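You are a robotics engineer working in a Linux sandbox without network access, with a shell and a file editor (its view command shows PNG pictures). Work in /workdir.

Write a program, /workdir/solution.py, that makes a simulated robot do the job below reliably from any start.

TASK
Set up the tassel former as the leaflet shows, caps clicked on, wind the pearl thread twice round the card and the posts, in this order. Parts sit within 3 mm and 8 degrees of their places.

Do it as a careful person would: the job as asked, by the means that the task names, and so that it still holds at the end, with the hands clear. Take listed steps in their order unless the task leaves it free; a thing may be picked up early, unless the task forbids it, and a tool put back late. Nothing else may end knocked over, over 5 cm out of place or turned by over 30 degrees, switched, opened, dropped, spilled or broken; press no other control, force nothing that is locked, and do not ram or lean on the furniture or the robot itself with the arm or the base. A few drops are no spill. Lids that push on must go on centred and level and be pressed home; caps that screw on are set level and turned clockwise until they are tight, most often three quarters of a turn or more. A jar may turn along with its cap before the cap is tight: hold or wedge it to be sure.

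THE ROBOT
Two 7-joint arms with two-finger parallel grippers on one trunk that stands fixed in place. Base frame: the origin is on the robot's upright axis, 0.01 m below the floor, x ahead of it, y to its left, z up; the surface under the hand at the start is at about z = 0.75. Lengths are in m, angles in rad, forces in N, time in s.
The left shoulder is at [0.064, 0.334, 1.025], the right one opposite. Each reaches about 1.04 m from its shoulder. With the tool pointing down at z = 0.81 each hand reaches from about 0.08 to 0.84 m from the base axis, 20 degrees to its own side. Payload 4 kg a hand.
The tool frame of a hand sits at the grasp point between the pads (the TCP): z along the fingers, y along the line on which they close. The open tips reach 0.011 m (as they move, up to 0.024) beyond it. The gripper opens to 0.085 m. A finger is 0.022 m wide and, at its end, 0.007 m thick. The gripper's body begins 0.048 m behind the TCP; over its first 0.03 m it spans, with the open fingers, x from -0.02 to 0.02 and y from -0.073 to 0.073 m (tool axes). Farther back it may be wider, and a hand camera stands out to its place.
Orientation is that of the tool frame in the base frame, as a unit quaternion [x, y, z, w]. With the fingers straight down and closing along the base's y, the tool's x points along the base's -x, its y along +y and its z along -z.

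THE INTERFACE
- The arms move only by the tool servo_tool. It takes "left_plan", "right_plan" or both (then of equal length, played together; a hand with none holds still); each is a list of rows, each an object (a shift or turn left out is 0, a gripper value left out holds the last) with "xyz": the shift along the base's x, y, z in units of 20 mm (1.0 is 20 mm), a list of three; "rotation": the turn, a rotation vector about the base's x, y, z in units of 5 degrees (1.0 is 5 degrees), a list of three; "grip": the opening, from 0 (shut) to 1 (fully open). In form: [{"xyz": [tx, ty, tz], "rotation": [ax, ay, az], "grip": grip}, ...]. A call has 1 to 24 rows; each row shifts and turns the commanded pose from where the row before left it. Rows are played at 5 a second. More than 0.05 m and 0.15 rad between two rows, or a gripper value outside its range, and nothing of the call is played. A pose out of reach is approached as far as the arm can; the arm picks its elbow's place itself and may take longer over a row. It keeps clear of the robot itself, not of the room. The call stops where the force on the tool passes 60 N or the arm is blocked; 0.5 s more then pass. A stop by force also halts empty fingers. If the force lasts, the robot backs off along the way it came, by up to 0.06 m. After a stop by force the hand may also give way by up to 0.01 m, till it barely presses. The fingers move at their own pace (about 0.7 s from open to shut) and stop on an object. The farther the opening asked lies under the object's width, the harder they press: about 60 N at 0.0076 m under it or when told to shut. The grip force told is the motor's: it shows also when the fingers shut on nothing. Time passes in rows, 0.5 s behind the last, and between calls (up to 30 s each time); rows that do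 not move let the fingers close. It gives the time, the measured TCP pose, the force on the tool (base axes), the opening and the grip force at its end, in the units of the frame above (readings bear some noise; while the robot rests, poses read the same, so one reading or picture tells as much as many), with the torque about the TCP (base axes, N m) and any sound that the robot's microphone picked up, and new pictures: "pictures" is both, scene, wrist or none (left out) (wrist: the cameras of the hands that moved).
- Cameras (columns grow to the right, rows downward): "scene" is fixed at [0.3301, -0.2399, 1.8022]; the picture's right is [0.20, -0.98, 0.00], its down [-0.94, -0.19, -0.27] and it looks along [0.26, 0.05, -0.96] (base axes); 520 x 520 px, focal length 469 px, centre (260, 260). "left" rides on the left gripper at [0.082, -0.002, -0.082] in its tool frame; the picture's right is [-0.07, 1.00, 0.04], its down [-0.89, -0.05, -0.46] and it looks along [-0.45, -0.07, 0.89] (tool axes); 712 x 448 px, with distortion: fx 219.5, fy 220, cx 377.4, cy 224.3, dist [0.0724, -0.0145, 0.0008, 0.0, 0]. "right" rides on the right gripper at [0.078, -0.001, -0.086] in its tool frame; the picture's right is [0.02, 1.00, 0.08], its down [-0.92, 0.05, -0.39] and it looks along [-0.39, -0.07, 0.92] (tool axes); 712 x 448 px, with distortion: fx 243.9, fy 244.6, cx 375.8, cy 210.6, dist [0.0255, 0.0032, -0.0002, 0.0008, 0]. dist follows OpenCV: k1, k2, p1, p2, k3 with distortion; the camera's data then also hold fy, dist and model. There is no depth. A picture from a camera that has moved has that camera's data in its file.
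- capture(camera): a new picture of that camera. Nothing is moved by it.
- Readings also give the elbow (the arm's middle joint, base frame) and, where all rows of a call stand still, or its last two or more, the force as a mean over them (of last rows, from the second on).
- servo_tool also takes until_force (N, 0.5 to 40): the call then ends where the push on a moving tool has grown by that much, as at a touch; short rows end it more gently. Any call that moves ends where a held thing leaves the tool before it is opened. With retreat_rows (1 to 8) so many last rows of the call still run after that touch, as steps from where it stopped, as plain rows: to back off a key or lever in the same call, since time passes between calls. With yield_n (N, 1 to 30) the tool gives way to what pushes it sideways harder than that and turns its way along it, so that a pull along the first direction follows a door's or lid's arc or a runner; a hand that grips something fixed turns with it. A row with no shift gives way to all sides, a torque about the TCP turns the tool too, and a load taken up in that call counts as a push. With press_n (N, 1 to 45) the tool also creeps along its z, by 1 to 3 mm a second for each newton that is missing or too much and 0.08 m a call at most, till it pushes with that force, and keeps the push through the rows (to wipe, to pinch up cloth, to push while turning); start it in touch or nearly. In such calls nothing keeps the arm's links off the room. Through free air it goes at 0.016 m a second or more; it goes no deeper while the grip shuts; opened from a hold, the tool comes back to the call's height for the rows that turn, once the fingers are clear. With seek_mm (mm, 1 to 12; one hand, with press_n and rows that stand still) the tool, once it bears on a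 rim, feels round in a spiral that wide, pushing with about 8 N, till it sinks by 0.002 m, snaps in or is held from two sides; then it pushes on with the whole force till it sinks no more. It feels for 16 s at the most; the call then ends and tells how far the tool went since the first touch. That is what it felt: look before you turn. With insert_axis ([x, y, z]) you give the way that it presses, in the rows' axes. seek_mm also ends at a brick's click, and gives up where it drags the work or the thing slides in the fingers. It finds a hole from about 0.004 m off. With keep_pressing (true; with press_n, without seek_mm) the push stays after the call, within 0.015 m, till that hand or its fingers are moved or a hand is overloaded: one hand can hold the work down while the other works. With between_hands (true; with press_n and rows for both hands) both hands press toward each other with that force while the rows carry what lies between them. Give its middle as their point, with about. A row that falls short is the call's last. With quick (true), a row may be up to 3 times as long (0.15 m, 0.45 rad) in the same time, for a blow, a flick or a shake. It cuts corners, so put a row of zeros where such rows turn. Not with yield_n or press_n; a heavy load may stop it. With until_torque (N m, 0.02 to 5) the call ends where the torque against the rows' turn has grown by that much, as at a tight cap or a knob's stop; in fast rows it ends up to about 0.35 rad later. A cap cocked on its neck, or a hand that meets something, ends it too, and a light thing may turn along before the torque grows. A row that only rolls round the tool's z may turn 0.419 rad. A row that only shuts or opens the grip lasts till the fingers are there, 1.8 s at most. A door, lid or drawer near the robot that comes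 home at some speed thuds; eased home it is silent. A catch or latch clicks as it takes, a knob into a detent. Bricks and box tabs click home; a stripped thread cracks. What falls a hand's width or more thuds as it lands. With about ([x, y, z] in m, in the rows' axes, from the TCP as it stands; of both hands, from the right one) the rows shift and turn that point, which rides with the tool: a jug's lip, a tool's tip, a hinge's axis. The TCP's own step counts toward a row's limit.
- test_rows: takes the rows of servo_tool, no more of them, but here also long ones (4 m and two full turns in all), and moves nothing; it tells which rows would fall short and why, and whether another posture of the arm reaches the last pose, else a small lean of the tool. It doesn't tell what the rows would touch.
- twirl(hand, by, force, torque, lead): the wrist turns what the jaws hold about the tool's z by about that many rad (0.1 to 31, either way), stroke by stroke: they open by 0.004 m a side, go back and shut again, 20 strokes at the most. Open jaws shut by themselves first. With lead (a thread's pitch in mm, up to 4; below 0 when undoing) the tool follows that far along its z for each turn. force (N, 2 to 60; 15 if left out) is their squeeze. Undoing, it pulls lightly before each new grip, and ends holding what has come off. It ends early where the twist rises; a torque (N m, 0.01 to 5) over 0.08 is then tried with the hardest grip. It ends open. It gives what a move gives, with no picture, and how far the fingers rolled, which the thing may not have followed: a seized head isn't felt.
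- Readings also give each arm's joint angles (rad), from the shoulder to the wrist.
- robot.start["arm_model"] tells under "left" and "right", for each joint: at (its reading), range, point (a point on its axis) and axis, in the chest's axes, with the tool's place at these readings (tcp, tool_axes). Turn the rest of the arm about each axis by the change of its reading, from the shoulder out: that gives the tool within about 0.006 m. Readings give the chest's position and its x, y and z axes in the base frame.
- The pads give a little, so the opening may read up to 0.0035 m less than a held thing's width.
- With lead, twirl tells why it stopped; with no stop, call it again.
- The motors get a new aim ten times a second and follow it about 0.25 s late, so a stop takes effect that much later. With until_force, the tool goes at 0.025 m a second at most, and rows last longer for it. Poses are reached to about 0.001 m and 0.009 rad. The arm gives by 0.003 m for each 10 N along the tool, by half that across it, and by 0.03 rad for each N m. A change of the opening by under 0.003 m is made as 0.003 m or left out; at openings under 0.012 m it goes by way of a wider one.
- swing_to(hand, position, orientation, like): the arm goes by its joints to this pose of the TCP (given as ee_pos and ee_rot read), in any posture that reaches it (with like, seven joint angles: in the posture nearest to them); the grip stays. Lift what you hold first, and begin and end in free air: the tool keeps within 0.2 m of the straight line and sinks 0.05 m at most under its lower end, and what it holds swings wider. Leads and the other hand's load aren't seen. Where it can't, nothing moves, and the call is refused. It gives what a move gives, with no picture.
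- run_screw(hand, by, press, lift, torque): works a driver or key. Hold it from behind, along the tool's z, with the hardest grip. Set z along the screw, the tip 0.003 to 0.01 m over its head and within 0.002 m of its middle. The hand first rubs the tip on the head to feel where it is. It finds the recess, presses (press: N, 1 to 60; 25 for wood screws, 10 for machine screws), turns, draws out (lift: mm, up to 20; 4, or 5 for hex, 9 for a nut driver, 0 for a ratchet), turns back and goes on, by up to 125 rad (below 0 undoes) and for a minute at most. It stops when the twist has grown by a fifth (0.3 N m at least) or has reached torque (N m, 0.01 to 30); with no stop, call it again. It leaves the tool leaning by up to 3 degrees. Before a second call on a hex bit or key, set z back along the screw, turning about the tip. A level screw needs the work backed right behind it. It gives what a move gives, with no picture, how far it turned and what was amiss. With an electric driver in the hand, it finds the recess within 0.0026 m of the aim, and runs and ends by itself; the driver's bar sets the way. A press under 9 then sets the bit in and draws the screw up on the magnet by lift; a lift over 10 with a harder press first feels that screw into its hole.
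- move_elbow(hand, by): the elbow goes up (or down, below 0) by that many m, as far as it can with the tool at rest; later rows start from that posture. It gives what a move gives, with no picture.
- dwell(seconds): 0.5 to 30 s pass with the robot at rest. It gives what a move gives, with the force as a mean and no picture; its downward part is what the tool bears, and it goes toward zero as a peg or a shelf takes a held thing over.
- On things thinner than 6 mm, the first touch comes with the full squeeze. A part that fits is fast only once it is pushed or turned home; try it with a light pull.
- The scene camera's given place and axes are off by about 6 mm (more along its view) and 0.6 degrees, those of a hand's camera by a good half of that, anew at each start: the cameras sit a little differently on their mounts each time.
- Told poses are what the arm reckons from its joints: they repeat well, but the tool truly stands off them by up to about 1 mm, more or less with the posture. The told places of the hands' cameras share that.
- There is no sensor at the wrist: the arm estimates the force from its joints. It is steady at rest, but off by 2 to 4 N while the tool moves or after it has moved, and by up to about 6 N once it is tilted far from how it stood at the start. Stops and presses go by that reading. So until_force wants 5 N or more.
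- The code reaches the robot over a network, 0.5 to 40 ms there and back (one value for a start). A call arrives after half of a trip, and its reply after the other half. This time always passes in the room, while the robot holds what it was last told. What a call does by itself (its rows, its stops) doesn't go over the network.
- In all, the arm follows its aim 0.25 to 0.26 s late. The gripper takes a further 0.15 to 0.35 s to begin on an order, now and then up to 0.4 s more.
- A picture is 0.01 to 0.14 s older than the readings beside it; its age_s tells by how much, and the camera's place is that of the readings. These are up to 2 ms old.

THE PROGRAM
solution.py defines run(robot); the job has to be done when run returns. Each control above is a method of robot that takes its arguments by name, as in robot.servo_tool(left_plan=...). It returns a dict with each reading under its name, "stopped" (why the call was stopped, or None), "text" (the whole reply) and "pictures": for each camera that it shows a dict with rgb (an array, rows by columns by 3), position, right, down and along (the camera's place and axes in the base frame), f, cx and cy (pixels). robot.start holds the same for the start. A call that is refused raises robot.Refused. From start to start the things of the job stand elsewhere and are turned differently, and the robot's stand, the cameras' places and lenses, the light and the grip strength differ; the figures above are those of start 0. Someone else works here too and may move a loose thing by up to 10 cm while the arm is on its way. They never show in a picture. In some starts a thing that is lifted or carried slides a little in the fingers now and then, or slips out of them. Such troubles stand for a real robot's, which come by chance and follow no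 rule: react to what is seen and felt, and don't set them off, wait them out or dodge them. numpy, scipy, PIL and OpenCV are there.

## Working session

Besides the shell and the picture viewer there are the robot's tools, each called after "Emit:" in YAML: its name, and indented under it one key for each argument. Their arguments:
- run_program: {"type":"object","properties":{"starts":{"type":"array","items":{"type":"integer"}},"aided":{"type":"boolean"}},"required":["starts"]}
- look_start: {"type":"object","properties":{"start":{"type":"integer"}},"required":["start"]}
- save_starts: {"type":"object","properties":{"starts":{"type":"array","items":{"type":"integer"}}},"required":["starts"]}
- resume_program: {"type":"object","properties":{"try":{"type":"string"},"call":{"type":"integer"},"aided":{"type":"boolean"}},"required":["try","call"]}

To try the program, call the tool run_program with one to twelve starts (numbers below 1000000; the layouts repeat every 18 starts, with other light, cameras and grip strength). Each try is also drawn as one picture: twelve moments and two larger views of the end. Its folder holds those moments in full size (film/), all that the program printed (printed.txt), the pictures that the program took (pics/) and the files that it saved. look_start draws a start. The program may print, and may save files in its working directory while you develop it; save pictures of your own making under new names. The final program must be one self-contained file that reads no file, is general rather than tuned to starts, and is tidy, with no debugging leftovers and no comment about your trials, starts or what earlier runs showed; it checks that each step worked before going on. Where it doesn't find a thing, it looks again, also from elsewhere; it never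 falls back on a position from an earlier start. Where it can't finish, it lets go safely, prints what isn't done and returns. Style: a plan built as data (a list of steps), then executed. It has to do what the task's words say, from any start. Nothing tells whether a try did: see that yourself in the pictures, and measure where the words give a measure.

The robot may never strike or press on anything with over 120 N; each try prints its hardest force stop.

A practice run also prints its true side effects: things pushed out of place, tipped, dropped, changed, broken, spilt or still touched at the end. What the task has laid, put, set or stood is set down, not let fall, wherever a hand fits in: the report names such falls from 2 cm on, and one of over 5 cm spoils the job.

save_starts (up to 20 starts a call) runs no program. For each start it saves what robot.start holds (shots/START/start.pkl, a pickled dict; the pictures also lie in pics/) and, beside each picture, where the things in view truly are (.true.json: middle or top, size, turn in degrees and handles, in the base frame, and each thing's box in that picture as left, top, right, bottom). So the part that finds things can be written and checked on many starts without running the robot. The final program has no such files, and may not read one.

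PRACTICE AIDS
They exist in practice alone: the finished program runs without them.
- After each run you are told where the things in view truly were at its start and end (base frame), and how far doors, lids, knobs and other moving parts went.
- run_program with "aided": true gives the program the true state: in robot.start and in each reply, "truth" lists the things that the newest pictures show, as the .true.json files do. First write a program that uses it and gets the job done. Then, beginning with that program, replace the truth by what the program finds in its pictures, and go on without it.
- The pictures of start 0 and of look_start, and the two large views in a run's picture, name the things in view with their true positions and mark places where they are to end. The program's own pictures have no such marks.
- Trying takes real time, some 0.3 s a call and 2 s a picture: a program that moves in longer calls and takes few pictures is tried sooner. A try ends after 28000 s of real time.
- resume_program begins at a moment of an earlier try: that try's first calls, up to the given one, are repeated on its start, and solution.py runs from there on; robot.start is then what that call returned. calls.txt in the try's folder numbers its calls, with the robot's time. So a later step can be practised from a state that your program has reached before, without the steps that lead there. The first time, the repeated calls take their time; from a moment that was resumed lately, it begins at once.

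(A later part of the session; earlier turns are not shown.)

```bash
cd /workdir && wc -l src/*.py dev/*.py && cat src/f_job.py
```

```text
   263 src/a_geo.py
   268 src/b_view.py
   236 src/c_bench.py
   188 src/d_arm.py
   168 src/e_plan.py
   530 src/f_job.py
     7 dev/build.py
    70 dev/devtail.py
    30 dev/e1.py
    32 dev/e2.py
    59 dev/e3.py
    38 dev/e4.py
   101 dev/e5.py
     9 dev/ed.py
     8 dev/ims.py
    35 dev/kin.py
    65 dev/lib0.py
    62 dev/lib1.py
    69 dev/mock.py
    17 dev/mont.py
    18 dev/multi.py
   104 dev/off.py
     8 dev/rec.py
    11 dev/short.py
    20 dev/t1.py
    29 dev/t10.py
    19 dev/t11.py
    10 dev/t12.py
    22 dev/t13.py
     7 dev/t14.py
    14 dev/t2.py
    57 dev/t3.py
    20 dev/t4.py
    12 dev/t5.py
    10 dev/t6.py
     9 dev/t7.py
    12 dev/t8.py
    13 dev/t9.py
    15 dev/tags.py
     7 dev/tr.py
     7 dev/truth.py
    14 dev/z.py
    18 dev/zoom.py
  2711 total


# ---------------------------------------------------------------- the job

# Where the board may be looked for from: the camera's place, heading and lean.
OUTLOOKS = [((0.55, -0.17, 1.15), 0, 26), ((0.5, -0.42, 1.15), 0, 30), ((0.55, 0.08, 1.13), 25, 32)]
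# Views of the board, with the camera's place in the board's frame. The first has bare table behind the fingers.
TOUR = {
    "right": [((-0.15, -0.1, 0.29), 0, 38), ((-0.08, 0.14, 0.29), -15, 30), ((-0.03, 0.02, 0.29), 80, 25),
              ((-0.03, -0.28, 0.3), 65, 32), ((-0.06, -0.17, 0.3), 0, 34), ((0, -0.04, 0.28), 0, 28)],
    "left": [((-0.15, 0.17, 0.29), 0, 38), ((-0.03, 0.17, 0.29), -75, 42), ((-0.02, 0.3, 0.3), -10, 36),
             ((-0.02, 0.48, 0.33), 0, 36)],
}
# Sideways tries, in mm, when a part meets the rim of its guide.
FEELERS = [(0, 0), (0, 1.1), (0, -1.1), (1.3, 0), (-1.3, 0), (1.1, 1.3), (-1.1, -1.3), (1.1, -1.3), (-1.1, 1.3)]
# Bearings of the bead from the stand, counted on through the turns. The thread comes from the left and
# behind, and first lies against the former at the right post, so the two turns are counted from there.
WINDING_START, WINDING_END = 90, -100 - 2 * 360


class Job:
    def __init__(self, robot):
        reading = dict(robot.start)
        self.arms = self.right, self.left = Arm(robot, reading, "right"), Arm(robot, reading, "left")
        self.right.other, self.left.other = self.left, self.right
        self.bench = self.lost_at = self.stuck = None
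        self.clicked, self.wound = set(), WINDING_START

    # ------------------------------------------------------------ moving

    @staticmethod
    def rest_pose(arm):
        return frame([0.47, arm.side * 0.4 - 0.06, 0.99], attitude(0, 22))

    def is_parked(self, *arms):
        return all(norm(arm.pose - self.rest_pose(arm)) < 0.05 for arm in arms or self.arms)

    def park(self, *arms):
        for arm in arms or self.arms:
            if not self.is_parked(arm):
                self.travel(arm, self.rest_pose(arm), FULLY_OPEN)

    def travel(self, arm, goal, gap=None, step=0.035):
        """Go up, across and down to the goal, as low and as straight as the things in the way allow."""
        start, carried = arm.pose, arm.boxes() + arm.boxes(gap)
        if arm.part:
            carried = arm.boxes() + arm.part.shape.placed(arm.hold)
        obstacles = self.bench.obstacles(arm.part) + arm.other.placed()
        aside = np.cross(Z, (goal - start)[:3, 3])
        levels = self.bench.table + np.arange(0.16 if norm(aside) > 0.15 and not arm.part else 0.05, 0.33, 0.015)
        ends = []
        for pose in (start, goal):
            above = np.array([pose] + [raised(pose, max(level - pose[2, 3], 0)) for level in levels])
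            ends.append(above[np.isfinite(arm.strain(above[1:], 0.04)).cumprod().cumsum()])
        routes = []
        for i, detour in sorted(itertools.product(range(len(levels)), span(0.12, 0.04)),
                                key=lambda choice: levels[choice[0]] + 0.8 * abs(choice[1])):
            up, over = ends[0][i], ends[1][i]
            middle = (up + over)[:3, 3] / 2 + detour * unit(aside)
            middle[2] = max(middle[2], levels[i])
            via = frame(middle, attitude(*(arm.angles(up) + arm.angles(over)) / 2))
            way = np.array([up] + arm.between(up, via, 0.012) + arm.between(via, over, 0.012))
            if np.isfinite(arm.strain(way, 0.06)).all():
                routes.append((min(clearance(way, carried, obstacles).min(),
                                   clearance(way, carried, self.bench.ground()).min() - 0.012), up, via, over))
                if routes[-1][0] > 0.013:
                    break
        room, up, via, over = max(routes, key=lambda route: round(route[0], 3), default=(0, None, None, None))
        if room < 0.002:
            stash("noway", arm=arm.name, goal=goal, gap=gap)  #DEV
            raise Trouble(f"there is no free way for the {arm.name} hand")
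        slow = min(step, 0.02)
        arm.move([(up, slow), (up, 1), (via, step), (over, step), (over, 1), (goal, slow)], gap)

    def look_from(self, arm, choices):
        """A picture from the best of the choices (drawback, camera's place, heading, lean), or None."""
        poses = np.array([arm.aimed(*choice[1:]) for choice in choices])
        room = clearance(poses, arm.boxes(FULLY_OPEN),
                         self.bench.obstacles() + self.bench.ground() + arm.other.placed())
        costs = np.where(room > 0.025, [choice[0] for choice in choices] + arm.strain(poses, -0.05), np.inf)
        if not np.isfinite(costs.min()):
            return None
        self.travel(arm, poses[costs.argmin()], FULLY_OPEN)
        return arm.look()

    def look_round(self, place, height, directions):
        """Pictures of a place from above it, each from a slope (ahead, left) as the nearer arm sees it."""
        arm = self.left if place[1] > 0.1 else self.right
        self.park(arm.other)
        straight, views = bearing(place - arm.shoulder), []
        for ahead, left in directions:
            choices = [(3 * back + 10 * more + abs(swerve) / 60,
                        place + (height + more) * carry(turn(Z, straight + swerve), [ahead - back, left, 1]),
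                        straight + swerve, 20 - np.arctan(ahead - back) / DEG)
                       for back in (-0.4, -0.2, 0, 0.2, 0.4, 0.7) for more in (0, 0.03, 0.06, 0.1, 0.14)
                       for swerve in span(60, 30)]
            views.append(self.look_from(arm, choices))
        if not any(views):
            raise Trouble("the hand cannot get its camera there")
        return [view for view in views if view]

    def watch(self, arm):
        """Bring the hand's camera to the side of the stand."""
        stand, choices = self.bench.stand, []
        for distance, height, lean, turned in lattice(np.arange(0.18, 0.4, 0.03), np.arange(0.2, 0.35, 0.03),
                                                      (56, 62, 68, 74), range(30, 91, 10)):
            heading = bearing(stand[:3, 0]) - arm.side * turned
            if height - distance * np.tan((76 - lean) * DEG) > 0.165:
                choices.append((8 * (distance + height) + abs(turned - 62) / 35,
                                stand[:3, 3] + carry(turn(Z, heading), [-distance, 0, height]), heading, lean))
        view = self.look_from(arm, choices)
        if view is None:
            raise Trouble("there is no place to watch the stand from")
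        return view

    # ------------------------------------------------------------ looking

    def tour(self, arm, finger_views=None):
        views = []
        for eye, heading, lean in TOUR[arm.name]:
            view = self.look_from(arm, [(30 * abs(back), carry(self.bench.board, eye) - back * X, heading,
                                         lean + 150 * back) for back in span(0.12, 0.03)])
            if view and finger_views == []:
                arm.grip(0.02)
                finger_views += [copy.copy(view), arm.look()]
            views += [view] if view else []
        return views

    def survey(self):
        """Find the board, the stand, the leaflet and the parts, and learn the cameras' errors."""
        for arm in (self.left, self.right):
            arm.swing(self.rest_pose(arm))
        for eye, heading, lean in OUTLOOKS:
            self.right.go(self.right.aimed(eye, heading, lean), 0.04)
            outlook = self.right.look()
            bench = self.bench = Bench.discover(outlook)
            if bench:
                break
        else:
            raise Trouble("the board with the stand is not to be seen")
        fingers = []
        views = [outlook] + self.tour(self.right, fingers)
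        bench.calibrate(views, fingers, known=False)
        bench.find_leaflet(views)
        stash("survey", views)  #DEV
        note("stand", versus("stand", bench.stand), "scale", bench.scale, self.right.camera.mount[:3, 3] / MM)  #DEV
        for kind in ("post", "post", "card", "cap", "cap", "collar", "collar"):
            part = bench.search(views, kind, bench.board[:3, 3], 0.42, POSTURES[kind][:1])
            note("survey", kind, bench.last[:5], part and versus(kind, part.pose))  #DEV
            bench.parts += [part] if part else []
        self.park(self.right)
        fingers = []
        views = self.tour(self.left, fingers)
        bench.calibrate(views, fingers, known=True)
        bead = bench.search(views, "bead", carry(bench.board, [0.1, 0.42, 0]), 0.4, POSTURES["bead"])
        note("survey bead", bench.last[:5], bead and versus("bead", bead.pose))  #DEV
        bench.parts += [bead] if bead else []
        self.park(self.left)

    def hunt(self, kind):
        """Look for a part that is not where it was: near where it went missing, then everywhere."""
        bench = self.bench

        def looks():
            if self.lost_at is not None:
                place, self.lost_at = np.r_[self.lost_at[:2], bench.table], None
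                yield self.look_round(place, 0.31, [(-0.35, 0.35), (-0.35, -0.35), (0.05, 0)]), place, 0.25
            for arm in self.arms:
                self.park(arm.other)
                yield self.tour(arm), carry(bench.board, [0, 0.2 * arm.side + 0.1, 0]), 0.5

        for views, middle, reach in looks():
            stash("hunt " + kind, views, middle=middle, reach=reach)  #DEV
            part = bench.search(views, kind, middle, reach, POSTURES[kind])
            note("hunt", kind, bench.last[:6], part and versus(kind, part.pose))  #DEV
            if part:
                bench.parts.append(part)
                return part
        raise Trouble(f"no loose {kind} is to be seen")

    def inspect(self, part):
        """Look closely at how a part lies now."""
        bench = self.bench
        directions = [(-0.4, 0.55), (-0.4, -0.55)] + [(0.45, 0)] * (part.kind == "cap")
        for _ in range(3):
            views = self.look_round(part.place, 0.17, directions)
            stash("inspect " + part.kind, views, part)  #DEV
            bench.parts.remove(part)
            bench.prepare(views, part.kind)
            postures = [posture for posture in POSTURES[part.kind]
                        if part.kind == "cap" or abs(abs(posture[0][2, 2]) - abs(part.pose[2, 2])) < 0.75]
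            merit, pose = bench.fit(views, part.shape, part.place, postures or POSTURES[part.kind])
            note("inspect", part.kind, bench.last, versus(part.kind, pose))  #DEV
            if merit < SURE:
                other = bench.search(views, part.kind, part.place, 0.14, POSTURES[part.kind])
                note(" search", bench.last[:5], other and versus(part.kind, other.pose))  #DEV
                if other and (other.merit > merit + 0.1 or merit < FOUND):
                    merit, pose = other.merit, other.pose
            show("inspect", views[:2], part.shape, pose)  #DEV
            if merit < FOUND:
                self.lost_at = part.place
                raise Trouble(f"the {part.kind} is not where it was")
            moved, part.pose = norm(pose[:3, 3] - part.place), pose
            bench.parts.append(part)
            if moved < 0.025:
                break
        return views

    def register(self, views):
        """Find the stand anew in the first picture, and bring the other pictures in line with it."""
        bench, main = self.bench, views[0]
        mounted = [(part.shape, inv(bench.stand) @ part.pose) for part in bench.parts
                   if part.seat is not None and part.kind == "post"]
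        others = [box for part in bench.parts if part.seat is None or part.kind != "post" for box in part.boxes]
        for view in views:
            view.expect("green", others + bench.leaflet)

        def state(x):
            return nudged(bench.stand, [*x[:3], 0, 0, x[3]]), nudged(bench.board, [*x[4:6], x[2], 0, 0, x[6]])

        def sightings(view, pose, stand, board):
            things = [(bench.shapes["stand"], stand), (bench.shapes["board"], board)]
            things += [(shape, stand @ local) for shape, local in mounted]
            return [(view, shape, inv(pose) @ where) for shape, where in things]

        stand, board = state(settle(lambda x: sightings(main, main.pose, *state(x)),
                                    [0.003, 0.003, 0.0001, 0.02, 0.003, 0.003, 0.01], (6, 4, 2.5, 1.5)))
        note(" register", versus("stand", stand), [support([v], bench.shapes["stand"], stand[None])[0] for v in views])  #DEV
        if support(views, bench.shapes["stand"], stand[None])[0] < FOUND:
            merit, top, _ = max((find_rectangle(view, stand[:3, 3] + 0.012 * Z, 0.12, (0.05, 0.07), span(60, 2),
                                                [bench.scale], 0.002) for view in views), key=first)
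            if merit > FOUND:
                bench.put_stand(raised(top, -0.012))
            raise Trouble("the stand is not where it was")
        bench.board = board
        bench.put_stand(stand)
        for view in views[1:]:
            shift = settle(lambda x: sightings(view, nudged(view.pose, x), stand, board),
                           spread(1, 1, 1, 0.15, 0.15, 0.15))
            view.told = nudged(view.pose, shift) @ inv(view.camera.mount)

    def measure_hold(self, arm, views):
        """See how the held part sits in the fingers."""
        part = arm.part
        part.pose = arm.pose @ arm.hold
        stash("held " + part.kind, views, part)  #DEV
        self.register(views)
        self.bench.prepare(views, part.kind, part)
        axes = arm.pose[:3, :3]
        grip = arm.pose @ frame((tip_reach(arm.gap) - 0.008) * Z)
        slides = lattice(span(6, 2), [0], span(6, 3), [0], span(12, 2 if part.kind in ("post", "card") else 6), [0])
        if part.kind == "cap":
            slides = slides[slides[:, 4] == 0]
        poses = nudged(grip, slides * spread(1, 1, 1, 1, 1, 1), axes) @ inv(grip) @ part.pose
        doubt = spread(1.2, 0.3, 1.2, 0.3, 1.5, 0.3)
        part.pose = refine(views, part.shape, climb(views, part.shape, poses, doubt, axes), doubt, axes)
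        note(" held", (inv(arm.pose) @ part.pose - arm.hold)[:3, 3] / MM, Rotation.from_matrix((inv(arm.pose) @ part.pose @ inv(arm.hold))[:3, :3]).as_rotvec() / DEG, versus(part.kind, part.pose), [support([view], part.shape, part.pose[None])[0] for view in views])  #DEV
        show("held", views, part.shape, part.pose)  #DEV
        arm.hold = inv(arm.pose) @ part.pose

    # ------------------------------------------------------------ taking and setting down

    def pick(self, part, grasp, views):
        arm = grasp.arm
        part.misses += 1
        self.park(arm.other)
        self.travel(arm, raised(grasp.pick, 0.04), grasp.opening)
        close = arm.look()
        self.bench.prepare([close], part.kind, part)
        hold = inv(grasp.pick) @ part.pose
        level = spread(0.7, 0.7, 0.01, 0.01, 0.01, 0.01 if part.kind in ROUND else 1)
        part.pose = refine([close] + views[-1:], part.shape, part.pose, level)
        note(" over", versus(part.kind, part.pose), support([close], part.shape, part.pose[None]))  #DEV
        show("over", [close], part.shape, part.pose)  #DEV
        if support([close], part.shape, part.pose[None])[0] < -0.15:
            raise Trouble(f"the {part.kind} is no longer under the hand")
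        goal = part.pose @ inv(hold)
        if arm.go(goal, 0.005, until_force=7):
            if arm.pose[2, 3] - goal[2, 3] > 0.002:
                raise Trouble(f"the fingers met something on their way to the {part.kind}")
            arm.go(raised(arm.pose, 0.0007))
        arm.grip(grasp.width - 0.004)
        note(" gap", arm.gap / MM, grasp.width / MM, (arm.pose - goal)[:3, 3] / MM)  #DEV
        if not max(0.4 * grasp.width, grasp.width - 0.003) < arm.gap < grasp.width + 0.0022:
            arm.grip(grasp.opening)
            raise Trouble(f"the fingers did not get the {part.kind} properly")
        arm.part, arm.width, arm.origin, arm.hold = part, grasp.width, part.pose, inv(arm.pose) @ part.pose
        arm.hold[1, 3] = 0
        arm.go(raised(arm.pose, 0.03), 0.01)

    def release(self, arm, rise):
        part, arm.part = arm.part, None
        part.pose = arm.pose @ arm.hold
        arm.grip(max(arm.gap + 0.007, 0.012))
        arm.move([(raised(arm.pose, 0.02), 0.008), (raised(arm.pose, rise), 0.02)])

    def set_down(self, arm, put):
        self.travel(arm, raised(put, 0.03), step=0.012 if arm.part.kind == "bead" else 0.03)
        arm.move([(raised(put, 0.006), 0.005), (raised(put, -0.003), 0.0015)], until_force=5)
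        self.release(arm, 0.06)

    def fetch(self, kind, plan):
        """Take a part by the grasp that plan(part) gives; where it gives none, first lay the part anew."""
        bench = self.bench
        for _ in range(6):
            if self.stuck:
                (part, views), self.stuck = self.stuck, None
            else:
                loose = [part for part in bench.parts if part.kind == kind and part.seat is None] or [self.hunt(kind)]
                part = min(loose, key=lambda part: part.misses + getattr(plan(part), "cost", 9))
                views = self.inspect(part)
            stash("plan " + kind, views, part)  #DEV
            direct = plan(part)
            grasp = direct or plan_to_spot(bench, self.arms, part, bench.free_spots(part))
            if grasp is None:
                part.misses += 1
                raise Trouble(f"the fingers cannot get at the {kind}")
            note(" plan", bool(direct), grasp.arm.name, grasp.cost, grasp.arm.angles(grasp.pick), grasp.end_lean, grasp.opening / MM, grasp.short)  #DEV
            self.pick(part, grasp, views)
            if direct:
                return grasp
            self.set_down(grasp.arm, grasp.put)
            part.misses = 0
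        raise Trouble(f"the {kind} does not come to lie as needed")

    def recover(self):
        """After a trouble: put back what is still held, and get both hands up."""
        for arm in self.arms:
            with contextlib.suppress(Trouble):
                if arm.holding and arm.part.kind != "bead":
                    back = arm.origin @ inv(arm.hold)
                    self.travel(arm, raised(back, 0.03))
                    self.lower(arm, back, FEELERS, 0.018)
            with contextlib.suppress(Trouble):
                if arm.holding:
                    arm.go(raised(arm.pose, self.bench.table - arm.pose[2, 3]), 0.002, until_force=5)
                    self.release(arm, 0.06)
            with contextlib.suppress(Trouble):
                if arm.part:
                    self.bench.parts.remove(arm.part)
                    self.lost_at, arm.part = arm.pose[:3, 3], None
                if arm.pose[2, 3] < WORK_HEIGHT + 0.12:
                    arm.go(raised(arm.pose, 0.05), 0.015)
                if arm.twisted:
                    arm.go(raised(arm.pose, WORK_HEIGHT + 0.23 - arm.pose[2, 3]), 0.04)
                    arm.swing(self.rest_pose(arm))

    # ------------------------------------------------------------ building

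    def seat_goal(self, arm, side):
        """The tool pose at which the held part is in its seat."""
        part = arm.part
        seat, now = seat_pose(self.bench, part.kind, side), arm.pose @ arm.hold
        if part.kind in ROUND:
            level = Rotation.align_vectors(Z, now[:3, 2])[0].as_matrix()
            return frame(seat[:3, 3], level @ now[:3, :3]) @ inv(arm.hold)
        alike = [seat @ turn(axis, 180) for axis in (0 * Z, X, Y, Z)]
        return min(alike, key=lambda pose: norm(pose[:3, :3] - now[:3, :3])) @ inv(arm.hold)

    def line_up(self, arm, side, side_view=None):
        """Hold the part over its seat, by what both cameras see; gives the tool pose at the seat."""
        hover = HANDLING[arm.part.kind].hover * self.bench.k
        for _ in range(4):
            self.measure_hold(arm, [arm.look(), side_view or arm.other.look()])
            goal, side_view = self.seat_goal(arm, side), None
            skin = carry(arm.hold, arm.part.shape.skin)
            if norm(carry(raised(goal, hover), skin) - carry(arm.pose, skin), axis=1).max() < 0.003:
                break
            arm.go(raised(goal, hover), 0.005)
        return goal

    def lower(self, arm, goal, feelers, entry, short=0):
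        """Lower the held part along its guide, feeling for the way in. Tells whether it got there."""
        legs = [(entry - 0.008, 0.002), (short + 0.004, 0.005), (short or -0.003, 0.002)]
        for shift in feelers:
            aim = frame(self.bench.stand[:3, :2] @ shift * MM) @ goal
            arm.go(raised(aim, entry + 0.003), 0.003)
            for force in (6, 10, 15):
                left = arm.pose[2, 3] - goal[2, 3]
                arm.move([(raised(aim, left), 1)] + [(raised(aim, height), step) for height, step in legs
                                                     if height < left], until_force=force)
                left = arm.pose[2, 3] - goal[2, 3]
                note(" lower", shift, force, "left", left / MM, "entry", entry / MM, (arm.pose - aim)[:2, 3] / MM, arm.read("ft_force"))  #DEV
                if left < short + 0.0045:
                    return True
                if left > entry - 0.005:
                    break
            arm.go(raised(arm.pose, max(entry + 0.007 - left, 0.003)), 0.005)
        return False

    def click(self, arm):
        """Press the held cap down on its pin. Tells whether it was heard to click."""
        arm.grip(0)
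        for step in (0.003, 0.005):
            before = arm.pose  #DEV
            arm.go(raised(arm.pose, -0.04), step, until_force=40)
            note(" click", arm.heard, (arm.pose - before)[:3, 3] / MM, arm.read("ft_force"), arm.reading["stopped"])  #DEV
            if "snap" in arm.heard or "click" in arm.heard:
                return True
        return False

    def mount(self, kind, side):
        """Bring a part of this kind to its seat."""
        bench = self.bench
        grasp = self.fetch(kind, lambda part: plan_to_seat(bench, self.arms, part, side))
        arm, hover, entry = grasp.arm, HANDLING[kind].hover * bench.k, HANDLING[kind].entry * bench.k
        self.travel(arm, raised(grasp.put, hover - grasp.short), step=0.03)
        side_view = self.watch(arm.other)
        for feelers in (FEELERS[:1], FEELERS[:5], FEELERS):
            if self.lower(arm, self.line_up(arm, side, side_view), feelers, entry, grasp.short):
                break
            arm.go(raised(self.seat_goal(arm, side), hover), 0.005)
            side_view = None
        else:
            raise Trouble(f"the {kind} does not go into its place")
        if kind == "cap" and self.click(arm):
            self.clicked.add(side)
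        arm.part.seat = side
        self.release(arm, max(bench.stand[2, 3] + 0.185 - arm.pose[2, 3], 0.03))

    def is_seated(self, kind, side):
        """Look whether a part of this kind is in the seat; note one that is stuck on the way there."""
        bench = self.bench
        put = [part for part in bench.parts if (part.kind, part.seat) == (kind, side)]
        part = Part(kind, bench.shapes[kind], seat_pose(bench, kind, side))
        bench.parts = [other for other in bench.parts if other not in put] + [part]
        try:
            views = self.look_round(part.place, 0.14, [(-0.9, 0.45), (-0.9, -0.45)])
            stash("seated " + kind, views, part, side=side)  #DEV
            self.register(views)
        finally:
            bench.parts.remove(part)
        bench.prepare(views, kind)
        seat, doubt = seat_pose(bench, kind, side), spread(0.8, 0.8, 0.8, 1, 1, 1)
        poses = np.array([raised(seat, height * bench.k) for height in np.arange(0, HANDLING[kind].entry + 3, 1.5)])
        part.pose = refine(views, part.shape, climb(views, part.shape, poses, doubt), doubt)
        note(" SEATED", kind, versus(kind, part.pose), (part.pose - seat)[:3, 3] / MM, support(views, part.shape, part.pose[None]))  #DEV
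        show("seated", views, part.shape, part.pose)  #DEV
        if support(views, part.shape, part.pose[None])[0] < 0.1:
            self.lost_at = part.place if put else self.lost_at
            return False
        bench.parts.append(part)
        if part.pose[2, 3] - seat[2, 3] > (0.001 if kind == "cap" and side not in self.clicked else 0.003):
            self.stuck = part, views
            return False
        part.pose, part.seat = seat, side
        return True

    # ------------------------------------------------------------ winding

    def bead_bearing(self, place):
        return self.wound + wrap(bearing(carry(inv(self.bench.stand), place)) - self.wound)

    def wind(self):
        """Lead the bead clockwise round the former at the card's height, and lay it down beside it."""
        bench, arm = self.bench, self.right
        grasp = self.fetch("bead", lambda bead: cheapest(grasps(bench, arm, bead, 0, 0)))
        bead, axes = arm.part, attitude(bearing(bench.stand[:3, 0]), 25)
        self.wound = self.bead_bearing(bead.place)
        bearings, places = winding_way(self.wound, min(self.wound - 1, WINDING_END))
        poses = [frame(place - axes @ arm.hold[:3, 3], axes) for place in carry(bench.stand, places)]
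        self.travel(arm, poses[0], step=0.012)
        self.watch(arm.other)  #DEV
        for start in range(1, len(poses), 12):
            self.wound = bearings[start:start + 12].mean()
            arm.move([(pose, 0.02) for pose in poses[start:start + 12]])
            arm.other.look(); note(" wind", self.wound, arm.gap / MM, arm.read("ft_force"), versus("stand", bench.stand), versus("bead", arm.pose @ arm.hold))  #DEV
        self.wound = bearings[-1]
        spots = carry(bench.stand, lattice([-0.03, -0.05, -0.07], [-0.088], [8.6 * bench.k]))
        put = with_put(bench, bead, grasp, spots, bearing(bench.stand[:3, 0]) + span(40, 20), 0.05).put
        self.set_down(arm, put)

    def is_wound(self):
        beads = [part for part in self.bench.parts if part.kind == "bead"]
        if self.wound > WINDING_END + 45 or not beads:
            return False
        self.inspect(beads[0])
        views = self.look_round(seat_pose(self.bench, "card", 0)[:3, 3] - 0.02 * Z, 0.14, [(-0.9, 0.45), (-0.9, -0.45), (0.3, -0.5)])
        stash("wound", views)  #DEV
        show("wound", views, self.bench.shapes["stand"], self.bench.stand, lift=0.05)  #DEV
        note(" WOUND", self.bead_bearing(beads[0].place))  #DEV
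        return self.bead_bearing(beads[0].place) < WINDING_END + 45


class Step(NamedTuple):
    aim: str
    do: Callable
    check: Callable
    arguments: tuple = ()


PLAN = [
    Step("find the things", Job.survey, Job.is_parked),
    Step("right post in its socket", Job.mount, Job.is_seated, ("post", -1)),
    Step("left post in its socket", Job.mount, Job.is_seated, ("post", 1)),
    Step("collar on the right post", Job.mount, Job.is_seated, ("collar", -1)),
    Step("collar on the left post", Job.mount, Job.is_seated, ("collar", 1)),
    Step("card in the grooves", Job.mount, Job.is_seated, ("card", 0)),
    Step("cap clicked on the right post", Job.mount, Job.is_seated, ("cap", -1)),
    Step("cap clicked on the left post", Job.mount, Job.is_seated, ("cap", 1)),
    Step("thread wound twice round", Job.wind, Job.is_wound),
    Step("hands clear", Job.park, Job.is_parked),
]
TRIES = 4


def attempt(job, step, action):
    """Run one of a step's actions; after a trouble, make things safe and give None."""
    try:
        return action(job, *step.arguments)
    except Trouble as trouble:
        print(f"{step.aim}: {trouble}")
        job.recover()
        return None


def run(robot):
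    job = Job(robot)
    for number, step in enumerate(PLAN):
        note("==", step.aim); stash("step %d" % number)  #DEV
        for _ in range(TRIES):
            attempt(job, step, step.do)
            if attempt(job, step, step.check):
                break
        else:
            if job.bench:
                attempt(job, PLAN[-1], Job.park)
            print("Not done:", "; ".join(step.aim for step in PLAN[number:-1]))
            return
    print("The former is set up and the thread is wound twice round it.")
```

```bash
cd /workdir && cat src/d_arm.py src/e_plan.py
```

```text
# ---------------------------------------------------------------- the arms

WRIST_TO_TCP, UPPER_ARM, FOREARM = 0.3095, 0.421, 0.3144
# How far the elbow may stand out to the side, in degrees about the line from shoulder to wrist.
SWIVELS = np.arange(10, 105, 0.5)
# The joint angles that are used: clear of the joints' ends, and of a straight shoulder, elbow or wrist.
JOINT_RANGES = np.array([(-2.8, 2.8), (0.25, 2), (-2.8, 2.8), (0.28, 2.42), (-0.7, 2.75), (0.35, 1.92), (-2.85, 2.85)])
FULLY_OPEN = 0.085


class Trouble(Exception):
    """Something did not go as planned; the step may be tried again."""


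def attitude(heading, lean, roll=0):
    """Tool axes with the fingers leaning from straight down toward a heading, the camera on top."""
    angles = np.stack(np.broadcast_arrays(heading, roll, np.negative(lean)), -1)
    return Rotation.from_euler("ZXY", angles, degrees=True).as_matrix() * [1, -1, -1]


def raised(pose, height):
    return frame(height * Z) @ pose


class Arm:
    """One arm with its gripper and camera, and the part that it holds."""

    def __init__(self, robot, reading, name):
        self.robot, self.reading, self.name = robot, reading, name
        self.side = 1 if name == "left" else -1
        upright, level = reading["arm_model"][name]["point"][:2]
        self.shoulder = reading["chest position"] + np.r_[upright[:2], level[2]] @ reading["chest axes"]
        picture = reading["pictures"][name]
        self.camera, self.eye = Camera(picture), carry(inv(self.pose), picture["position"])
        self.other = self.part = self.hold = self.width = self.origin = self.heard = None

    def call(self, control, **arguments):
        try:
            reply = getattr(self.robot, control)(**arguments)
        except self.robot.Refused as refusal:
            raise Trouble(f"{control} was refused: {refusal}") from None
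        self.reading.update(reply)
        self.heard = str(reply.get("heard"))
        return reply

    def read(self, what):
        return np.array(self.reading[f"{self.name}_{what}"], float)

    @property
    def pose(self):
        return frame(self.read("ee_pos"), Rotation.from_quat(self.read("ee_rot")).as_matrix())

    @property
    def gap(self):
        return float(self.read("finger_gap"))

    @property
    def holding(self):
        return self.part is not None and self.gap > max(0.4 * self.width, self.width - 0.0033)

    def boxes(self, gap=None):
        return gripper_boxes(self.gap if gap is None else gap, self.eye)

    def placed(self, pose=None):
        return [((self.pose if pose is None else pose) @ local, half) for local, half in self.boxes()]

    def angles(self, poses):
        """Heading, lean and roll, with the heading in the range that this wrist can turn through."""
        euler = Rotation.from_matrix(poses[..., :3, :3] * [1, -1, -1]).as_euler("ZXY", degrees=True)
        middle = -70 * self.side
        return np.stack([wrap(euler[..., 0] - middle) + middle, -euler[..., 2], euler[..., 1]], -1)

    def postures(self, poses, swivels):
        """The joint angles and the elbow's place for each tool pose and each swivel."""
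        wrist = (poses[:, :3, 3] - WRIST_TO_TCP * poses[:, :3, 2] - self.shoulder)[:, None]
        reach = np.clip(norm(wrist, axis=-1, keepdims=True), 0.2, UPPER_ARM + FOREARM - 1e-4)
        line, out = unit(wrist), unit(np.cross(Z, wrist))
        along = (UPPER_ARM ** 2 - FOREARM ** 2 + reach ** 2) / (2 * reach)
        swivels = np.reshape(swivels, (-1, 1)) * DEG
        across = np.cross(line, out) * np.cos(swivels) + self.side * out * np.sin(swivels)
        elbow = along * line + np.sqrt(UPPER_ARM ** 2 - along ** 2) * across
        hinge = np.cross(across, line)
        upper, fore = (np.stack([np.cross(hinge, link), hinge, link], -1)
                       for link in (unit(elbow), unit(reach * line - elbow)))
        hand = np.swapaxes(fore, -1, -2) @ poses[:, None, :3, :3] * [-1, -1, 1]

        def ball(axes, first_sign):
            return [first_sign * np.arctan2(axes[..., 1, 2], axes[..., 0, 2]), np.arccos(axes[..., 2, 2].clip(-1, 1)),
                    self.side * np.arctan2(axes[..., 2, 1], -axes[..., 2, 0])]

        bend = np.arccos((upper[..., 2] * fore[..., 2]).sum(-1))
        return np.stack(ball(upper, -self.side) + [bend] + ball(hand, self.side), -1), self.shoulder + elbow

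    def comfort(self, poses, swivels):
        """For each tool pose and each swivel, the least margin to any limit and how awkward it is."""
        joints, elbow = self.postures(poses, swivels)
        wrist = (poses[:, :3, 3] - WRIST_TO_TCP * poses[:, :3, 2])[:, None] + 0 * elbow
        over_table = [elbow[..., 2] - WORK_HEIGHT - 0.16, wrist[..., 2] - WORK_HEIGHT - 0.1]
        under_shelf = [np.maximum(1.28 - joint[..., 2], 0.5 - joint[..., 0]) for joint in (elbow, wrist)]
        margins = np.concatenate([joints - JOINT_RANGES[:, 0], JOINT_RANGES[:, 1] - joints,
                                  8 * np.stack(over_table + under_shelf + [wrist[..., 0] - 0.18], -1)], -1)
        return margins.min(-1), (np.maximum(1 - margins / 0.45, 0) ** 2).sum(-1) + ((swivels - 55) / 80) ** 2

    def strain(self, poses, slack=0.0):
        """How awkward each tool pose is for this arm (inf: out of reach)."""
        margin, cost = self.comfort(poses, np.arange(20, 100, 15))
        heading = self.angles(poses)[:, 0] * -self.side
        fine = (margin > -slack) & (np.abs(heading[:, None] - 70) < 165)
        return np.where(fine, cost, np.inf).min(1) + ((heading - 30) / 150) ** 2

    def prepare(self, poses):
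        """Move the elbow so that the arm gets through as many of the poses as it can; tells how many.

        On its way the arm takes the postures that change its joints least, so the elbow drifts.
        """
        poses = np.array([self.pose] + poses)
        (joints, elbows), (margin, cost) = self.postures(poses, SWIVELS), self.comfort(poses, SWIVELS)
        now = norm(elbows[0] - self.read("elbow"), axis=1).argmin()
        fine = margin > min(-0.08, margin[0, now] - 0.02)
        fine[1:, [0, -1]] = False
        track = [[now] + [start for start in range(10, len(SWIVELS), 15)
                          if fine[0, min(start, now):max(start, now) + 1].all()]]
        for before, after in zip(joints, joints[1:]):
            track.append(norm(after - before[track[-1], None], axis=-1).argmin(1))
        visited = np.arange(len(poses))[:, None], np.array(track)
        counts = fine[visited].cumprod(0).sum(0) - 1
        bother = (visited[1][0] != now) * (0.3 if len(poses) > 8 else 10)
        best = np.lexsort((cost[visited].mean(0) / 2 + cost[visited][-1] + bother, -counts))[0]
        if counts[best] < 1:
            raise Trouble(f"the {self.name} arm has no posture for its way")
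        if best:
            by = elbows[0, track[0][best], 2] - self.read("elbow")[2]
            self.call("move_elbow", hand=self.name, by=float(np.clip(by, -0.4, 0.4)))
        return counts[best] if counts[best] == len(poses) - 1 else max(1, 2 * counts[best] // 3)

    def aimed(self, eye, heading, lean):
        """The tool pose that puts the camera at this place."""
        axes = attitude(heading, lean)
        return frame(eye - axes @ self.eye, axes)

    def between(self, start, end, step):
        """Poses from start to end, close enough together to be rows."""
        a, b = self.angles(start), self.angles(end)
        count = int(max(norm(end[:3, 3] - start[:3, 3]) / step, norm(b - a) / 7)) + 1
        return [frame(place, attitude(*angles)) for place, angles in
                zip(np.linspace(start[:3, 3], end[:3, 3], count + 1)[1:], np.linspace(a, b, count + 1)[1:])]

    def move(self, legs, gap=None, **options):
        """Go through legs of (pose, step). Tells whether the tool touched something on the way."""
        poses = [self.pose]
        for pose, step in legs:
            poses += self.between(poses[-1], pose, step)
        grip = {} if gap is None else {"grip": gap / FULLY_OPEN}
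        while len(poses) > 1:
            count = min(24, len(poses) if options or len(poses) < 7 else self.prepare(poses[1:]))
            rows = [{"xyz": ((b - a)[:3, 3] / 0.02).tolist(),
                     "rotation": (Rotation.from_matrix((b @ inv(a))[:3, :3]).as_rotvec() / DEG / 5).tolist(), **grip}
                    for a, b in zip(poses[:count], poses[1:])]
            reply, poses = self.call("servo_tool", **{f"{self.name}_plan": rows}, **options), poses[count:]
            if self.part is not None and not self.holding:
                raise Trouble(f"the {self.part.kind} slipped out of the fingers")
            if reply["stopped"] and "until_force" in options:
                return True
            if reply["stopped"] or any("out of reach" in key for key in reply):
                raise Trouble(f"the {self.name} arm did not get where it should")
        return False

    def go(self, pose, step=0.02, **options):
        return self.move([(pose, step)], **options)

    def grip(self, gap):
        self.call("servo_tool", **{f"{self.name}_plan": [{"grip": float(np.clip(gap / FULLY_OPEN, 0, 1))}]})

    def swing(self, pose):
        self.call("swing_to", hand=self.name, position=pose[:3, 3].tolist(),
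                  orientation=Rotation.from_matrix(pose[:3, :3]).as_quat().tolist(),
                  like=self.postures(pose[None], 55)[0][0, 0].tolist())

    @property
    def twisted(self):
        """Whether the arm is in none of the postures that are planned with."""
        return norm(self.postures(self.pose[None], SWIVELS)[0][0] - self.read("joint angles"), axis=1).min() > 1

    def look(self):
        picture = self.call("capture", camera=self.name)["pictures"][self.name]
        return View(self.camera, picture, self.placed() + self.other.placed(), self.pose, self.gap)


# ---------------------------------------------------------------- choosing a grasp

class Handling(NamedTuple):
    """How a kind of part is held and put in its place; lengths in mm."""
    widths: dict        # turn of the closing line from the part's y: (width, cost)
    grip_height: float  # of the gripped point, along the part's z
    offset: float       # how far that point may lie off the pads' middle line
    bite: tuple         # how far it lies inside the pads: at least, and at best
    lean: float         # of the fingers, at best
    seat: float = 0     # height of the part's middle over the stand's foot
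    entry: float = 0    # height over the seat at which it meets what guides it
    hover: float = 0    # height over the seat at which it is lined up


def all_round(width):
    return {spin: (width, 0) for spin in range(0, 360, 15)}


HANDLING = {
    "post": Handling({0: (18, 0), 180: (18, 0), 90: (14, 0.8), 270: (14, 0.8)}, 39, 8, (2, 12), 30, 72, 20, 28),
    "collar": Handling({0: (37.2, 0), 180: (37.2, 0), 90: (33.2, 1), 270: (33.2, 1)}, 0, 4, (-2, 3), 33, 42, 92, 106),
    "card": Handling({90: (2, 0), 270: (2, 0)}, 36, 0, (11, 11), 22, 88, 80, 92),
    "cap": Handling(all_round(24), -2.5, 8, (2.4, 6), 18, 137, 9, 16),
    "bead": Handling(all_round(18), 0, 7, (2.5, 5), 20),
}
ROUND = ("cap", "bead")
TWO_SIDED = ("collar", "card")


class Grasp(NamedTuple):
    cost: float
    arm: Arm
    pick: np.ndarray        # the tool pose that takes the part
    width: float
    opening: float
    spin: float             # turn of the closing line from the part's y
    end_lean: float         # the lean at which the part lies as wanted
    put: np.ndarray = None  # the tool pose that sets it down
    short: float = 0        # the last bit of the way, which it slides by itself where the fingers do not fit


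def seat_pose(bench, kind, side):
    return bench.stand @ frame(np.array([0, side * SOCKET_Y, HANDLING[kind].seat]) * bench.k)


def take_pose(bench, part, axes, width, end_lean, drop):
    """The tool pose with these axes that holds the part deepest while the fingertips clear the
    surface, here and (but for the drop allowed) where it is set down; and that depth in mm."""
    handling = HANDLING[part.kind]
    point = carry(part.pose, handling.grip_height * bench.k * Z)
    bites = lattice(span(handling.offset, 1), [0], np.arange(handling.bite[0], handling.bite[1] + 0.1, 0.4))
    tips = (bites * [-1, 0, 1] * MM)[:, None] + lattice([-0.0105, 0.0105], span(width / 2 + 0.008, width / 2 + 0.008)[::2], [0])
    here = point + tips @ axes.T
    spare = (4 if part.kind == "bead" else 1.2 + 2.5 * (part.misses % 2) * (part.kind == "collar")) * MM
    end_axes = attitude(0, end_lean)
    underside = ((carry(part.pose, part.shape.skin) - point) @ axes @ end_axes[2]).min()
    fine = ((here[..., 2] > bench.floor(here) + spare) & (tips @ end_axes[2] > underside - drop)).all(1)
    depth = np.minimum(bites[:, 2], 12 - np.abs(bites[:, 0]) * 1.15)
    best = np.where(fine, depth - 0.1 * np.abs(bites[:, 0]), -np.inf).argmax()
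    if not fine[best] or depth[best] < handling.bite[0]:
        return None, 0
    return frame(point - axes @ (bites[best] * [1, 0, -1] * MM + tip_reach(width) * Z), axes), depth[best]


def crowding(bench, arm, poses, gap, but):
    """A cost for how near the gripper comes to other things (inf where it would touch them)."""
    room = clearance(poses, arm.boxes(gap), bench.obstacles(but))
    above = clearance(poses, arm.boxes(gap), bench.ground())
    return np.where((room > 0.0015) & (above > -0.0005), (0.003 / np.maximum(room, 0.001)) ** 1.5, np.inf)


def grasps(bench, arm, part, tilt, drop):
    """The best ways to take the part such that it can be set down with its axis at this tilt."""
    handling, axes, found = HANDLING[part.kind], part.pose[:3, :3], []
    if part.kind == "bead":
        axes = turn(Z, bearing(axes[:, 2]))[:3, :3]
    elif part.kind == "cap":
        level = unit(np.cross(Z + 1e-4 * X, axes[:, 2]))
        axes = np.c_[np.cross(level, axes[:, 2]), level, axes[:, 2]]
    chance = np.random.default_rng(part.misses)
    for spin, (width, cost) in handling.widths.items():
        line, width = axes @ turn(Z, spin)[:3, 1], width * bench.k
        if abs(line[2]) > 0.55:
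            continue
        cost += 2 * line[2] ** 2 + 2 * np.sin(spin * DEG) ** 2 * (part.kind == "bead")
        for lean in range(-25, 76, 5):
            tool = attitude(bearing(line) - 90, lean, np.arcsin(line[2]) / DEG)
            axis = axes[:, 2] @ tool
            upright = np.arctan2(axis[0], -axis[2]) / DEG
            end_lean = wrap(upright + tilt - 20, 180 if part.kind in TWO_SIDED else 360) + 20
            if not -50 < end_lean < 80:
                continue
            pick, depth = take_pose(bench, part, tool, width, end_lean, drop)
            if pick is not None:
                total = (cost + abs(end_lean - handling.lean) / 35 + ((lean - 25) / 60) ** 2
                         + (handling.bite[1] - depth) / (1 + np.ptp(handling.bite))
                         + 0.3 * min(part.misses, 3) * chance.random())
                found += [Grasp(total + dearer, arm, pick, width, width + more, spin, end_lean)
                          for more, dearer in ((0.014, 0), (0.007, 0.5))]
    if not found:
        return []
    picks, openings = np.array([grasp.pick for grasp in found]), np.array([grasp.opening for grasp in found])
    costs = np.array([grasp.cost for grasp in found]) + arm.strain(picks) / 2 + arm.strain(raised(picks, 0.05)) / 2
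    for opening in np.unique(openings[np.isfinite(costs)]):
        chosen = (openings == opening) & np.isfinite(costs)
        costs[chosen] += crowding(bench, arm, picks[chosen], opening, part)
    return [found[i]._replace(cost=costs[i]) for i in np.argsort(costs)[:24] if np.isfinite(costs[i])]


def with_put(bench, part, grasp, places, headings, hover):
    """The grasp with the best of the tool poses that bring the part's middle to one of the places."""
    held = carry(inv(grasp.pick), part.place)
    puts = np.array([frame(place - axes @ held, axes) for place in places
                     for axes in attitude(np.asarray(headings), grasp.end_lean)])
    costs = (grasp.arm.strain(puts) + grasp.arm.strain(raised(puts, hover))) / 2
    costs += norm(puts[:, :3, 3] - part.place, axis=1)
    chosen = np.argsort(costs)[:30]
    costs = costs[chosen] + crowding(bench, grasp.arm, raised(puts[chosen], 0.002), grasp.width + 0.006, part)
    return grasp._replace(cost=grasp.cost + costs.min(), put=puts[chosen[costs.argmin()]])


def cheapest(options):
    best = min(options, key=first, default=None)
    return best if best is not None and np.isfinite(best.cost) else None


def plan_to_seat(bench, arms, part, side):
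    """A grasp with which the part can go straight to its seat, or None."""
    seat, hover = seat_pose(bench, part.kind, side), HANDLING[part.kind].hover * bench.k
    choices = [grasp._replace(cost=grasp.cost + 0.25 * arm.side) for arm in arms
               for grasp in grasps(bench, arm, part, 0, -0.0005) if part.kind == "post" or 0 <= grasp.end_lean < 61]
    for short in (0, 0.005, 0.01, 0.015) if part.kind == "card" else (0,):
        options = []
        for grasp in choices:
            turns = np.arange(0, 360, 15) if part.kind in ROUND else np.array([0, 180]) + grasp.spin
            options.append(with_put(bench, part, grasp._replace(short=short), [seat[:3, 3] + short * Z],
                                    bearing(seat[:3, 0]) + turns, hover + 0.003 - short))
        if cheapest(options):
            return cheapest(options)
    return None


def plan_to_spot(bench, arms, part, spots):
    """A grasp with which the part can be set down at one of the spots: upright, or else on its side."""
    upside_down = bool(part.kind == "cap" and part.pose[2, 2] < -0.2)
    for tilts in ([0], [90, -90] * upside_down):
        options = []
        for arm, tilt in itertools.product(arms, tilts):
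            for grasp in grasps(bench, arm, part, tilt, 0.002)[:12]:
                turned = attitude(0, grasp.end_lean) @ grasp.pick[:3, :3].T @ part.pose[:3, :3]
                height = -(part.shape.skin @ turned[2]).min()
                options.append(with_put(bench, part, grasp, spots + height * Z, np.arange(0, 360, 20), 0.05))
        if cheapest(options):
            return cheapest(options)
    return None


def winding_way(start, end):
    """Evenly spaced bearings and places, in the stand's frame, on a rounded loop about the former."""
    bearings = np.linspace(start, end, 1000)
    ahead, left = np.cos(bearings * DEG), np.sin(bearings * DEG)
    radius = ((ahead / np.where(ahead > 0, 0.078, 0.04)) ** 4 + (left / 0.105) ** 4) ** -0.25
    places = np.c_[radius * ahead, radius * left, np.full(len(radius), 0.09)]
    walked = np.r_[0, np.cumsum(norm(np.diff(places, axis=0), axis=1))]
    chosen = np.r_[np.searchsorted(walked, np.arange(0, walked[-1], 0.012)), -1]
    return bearings[chosen], places[chosen]
```

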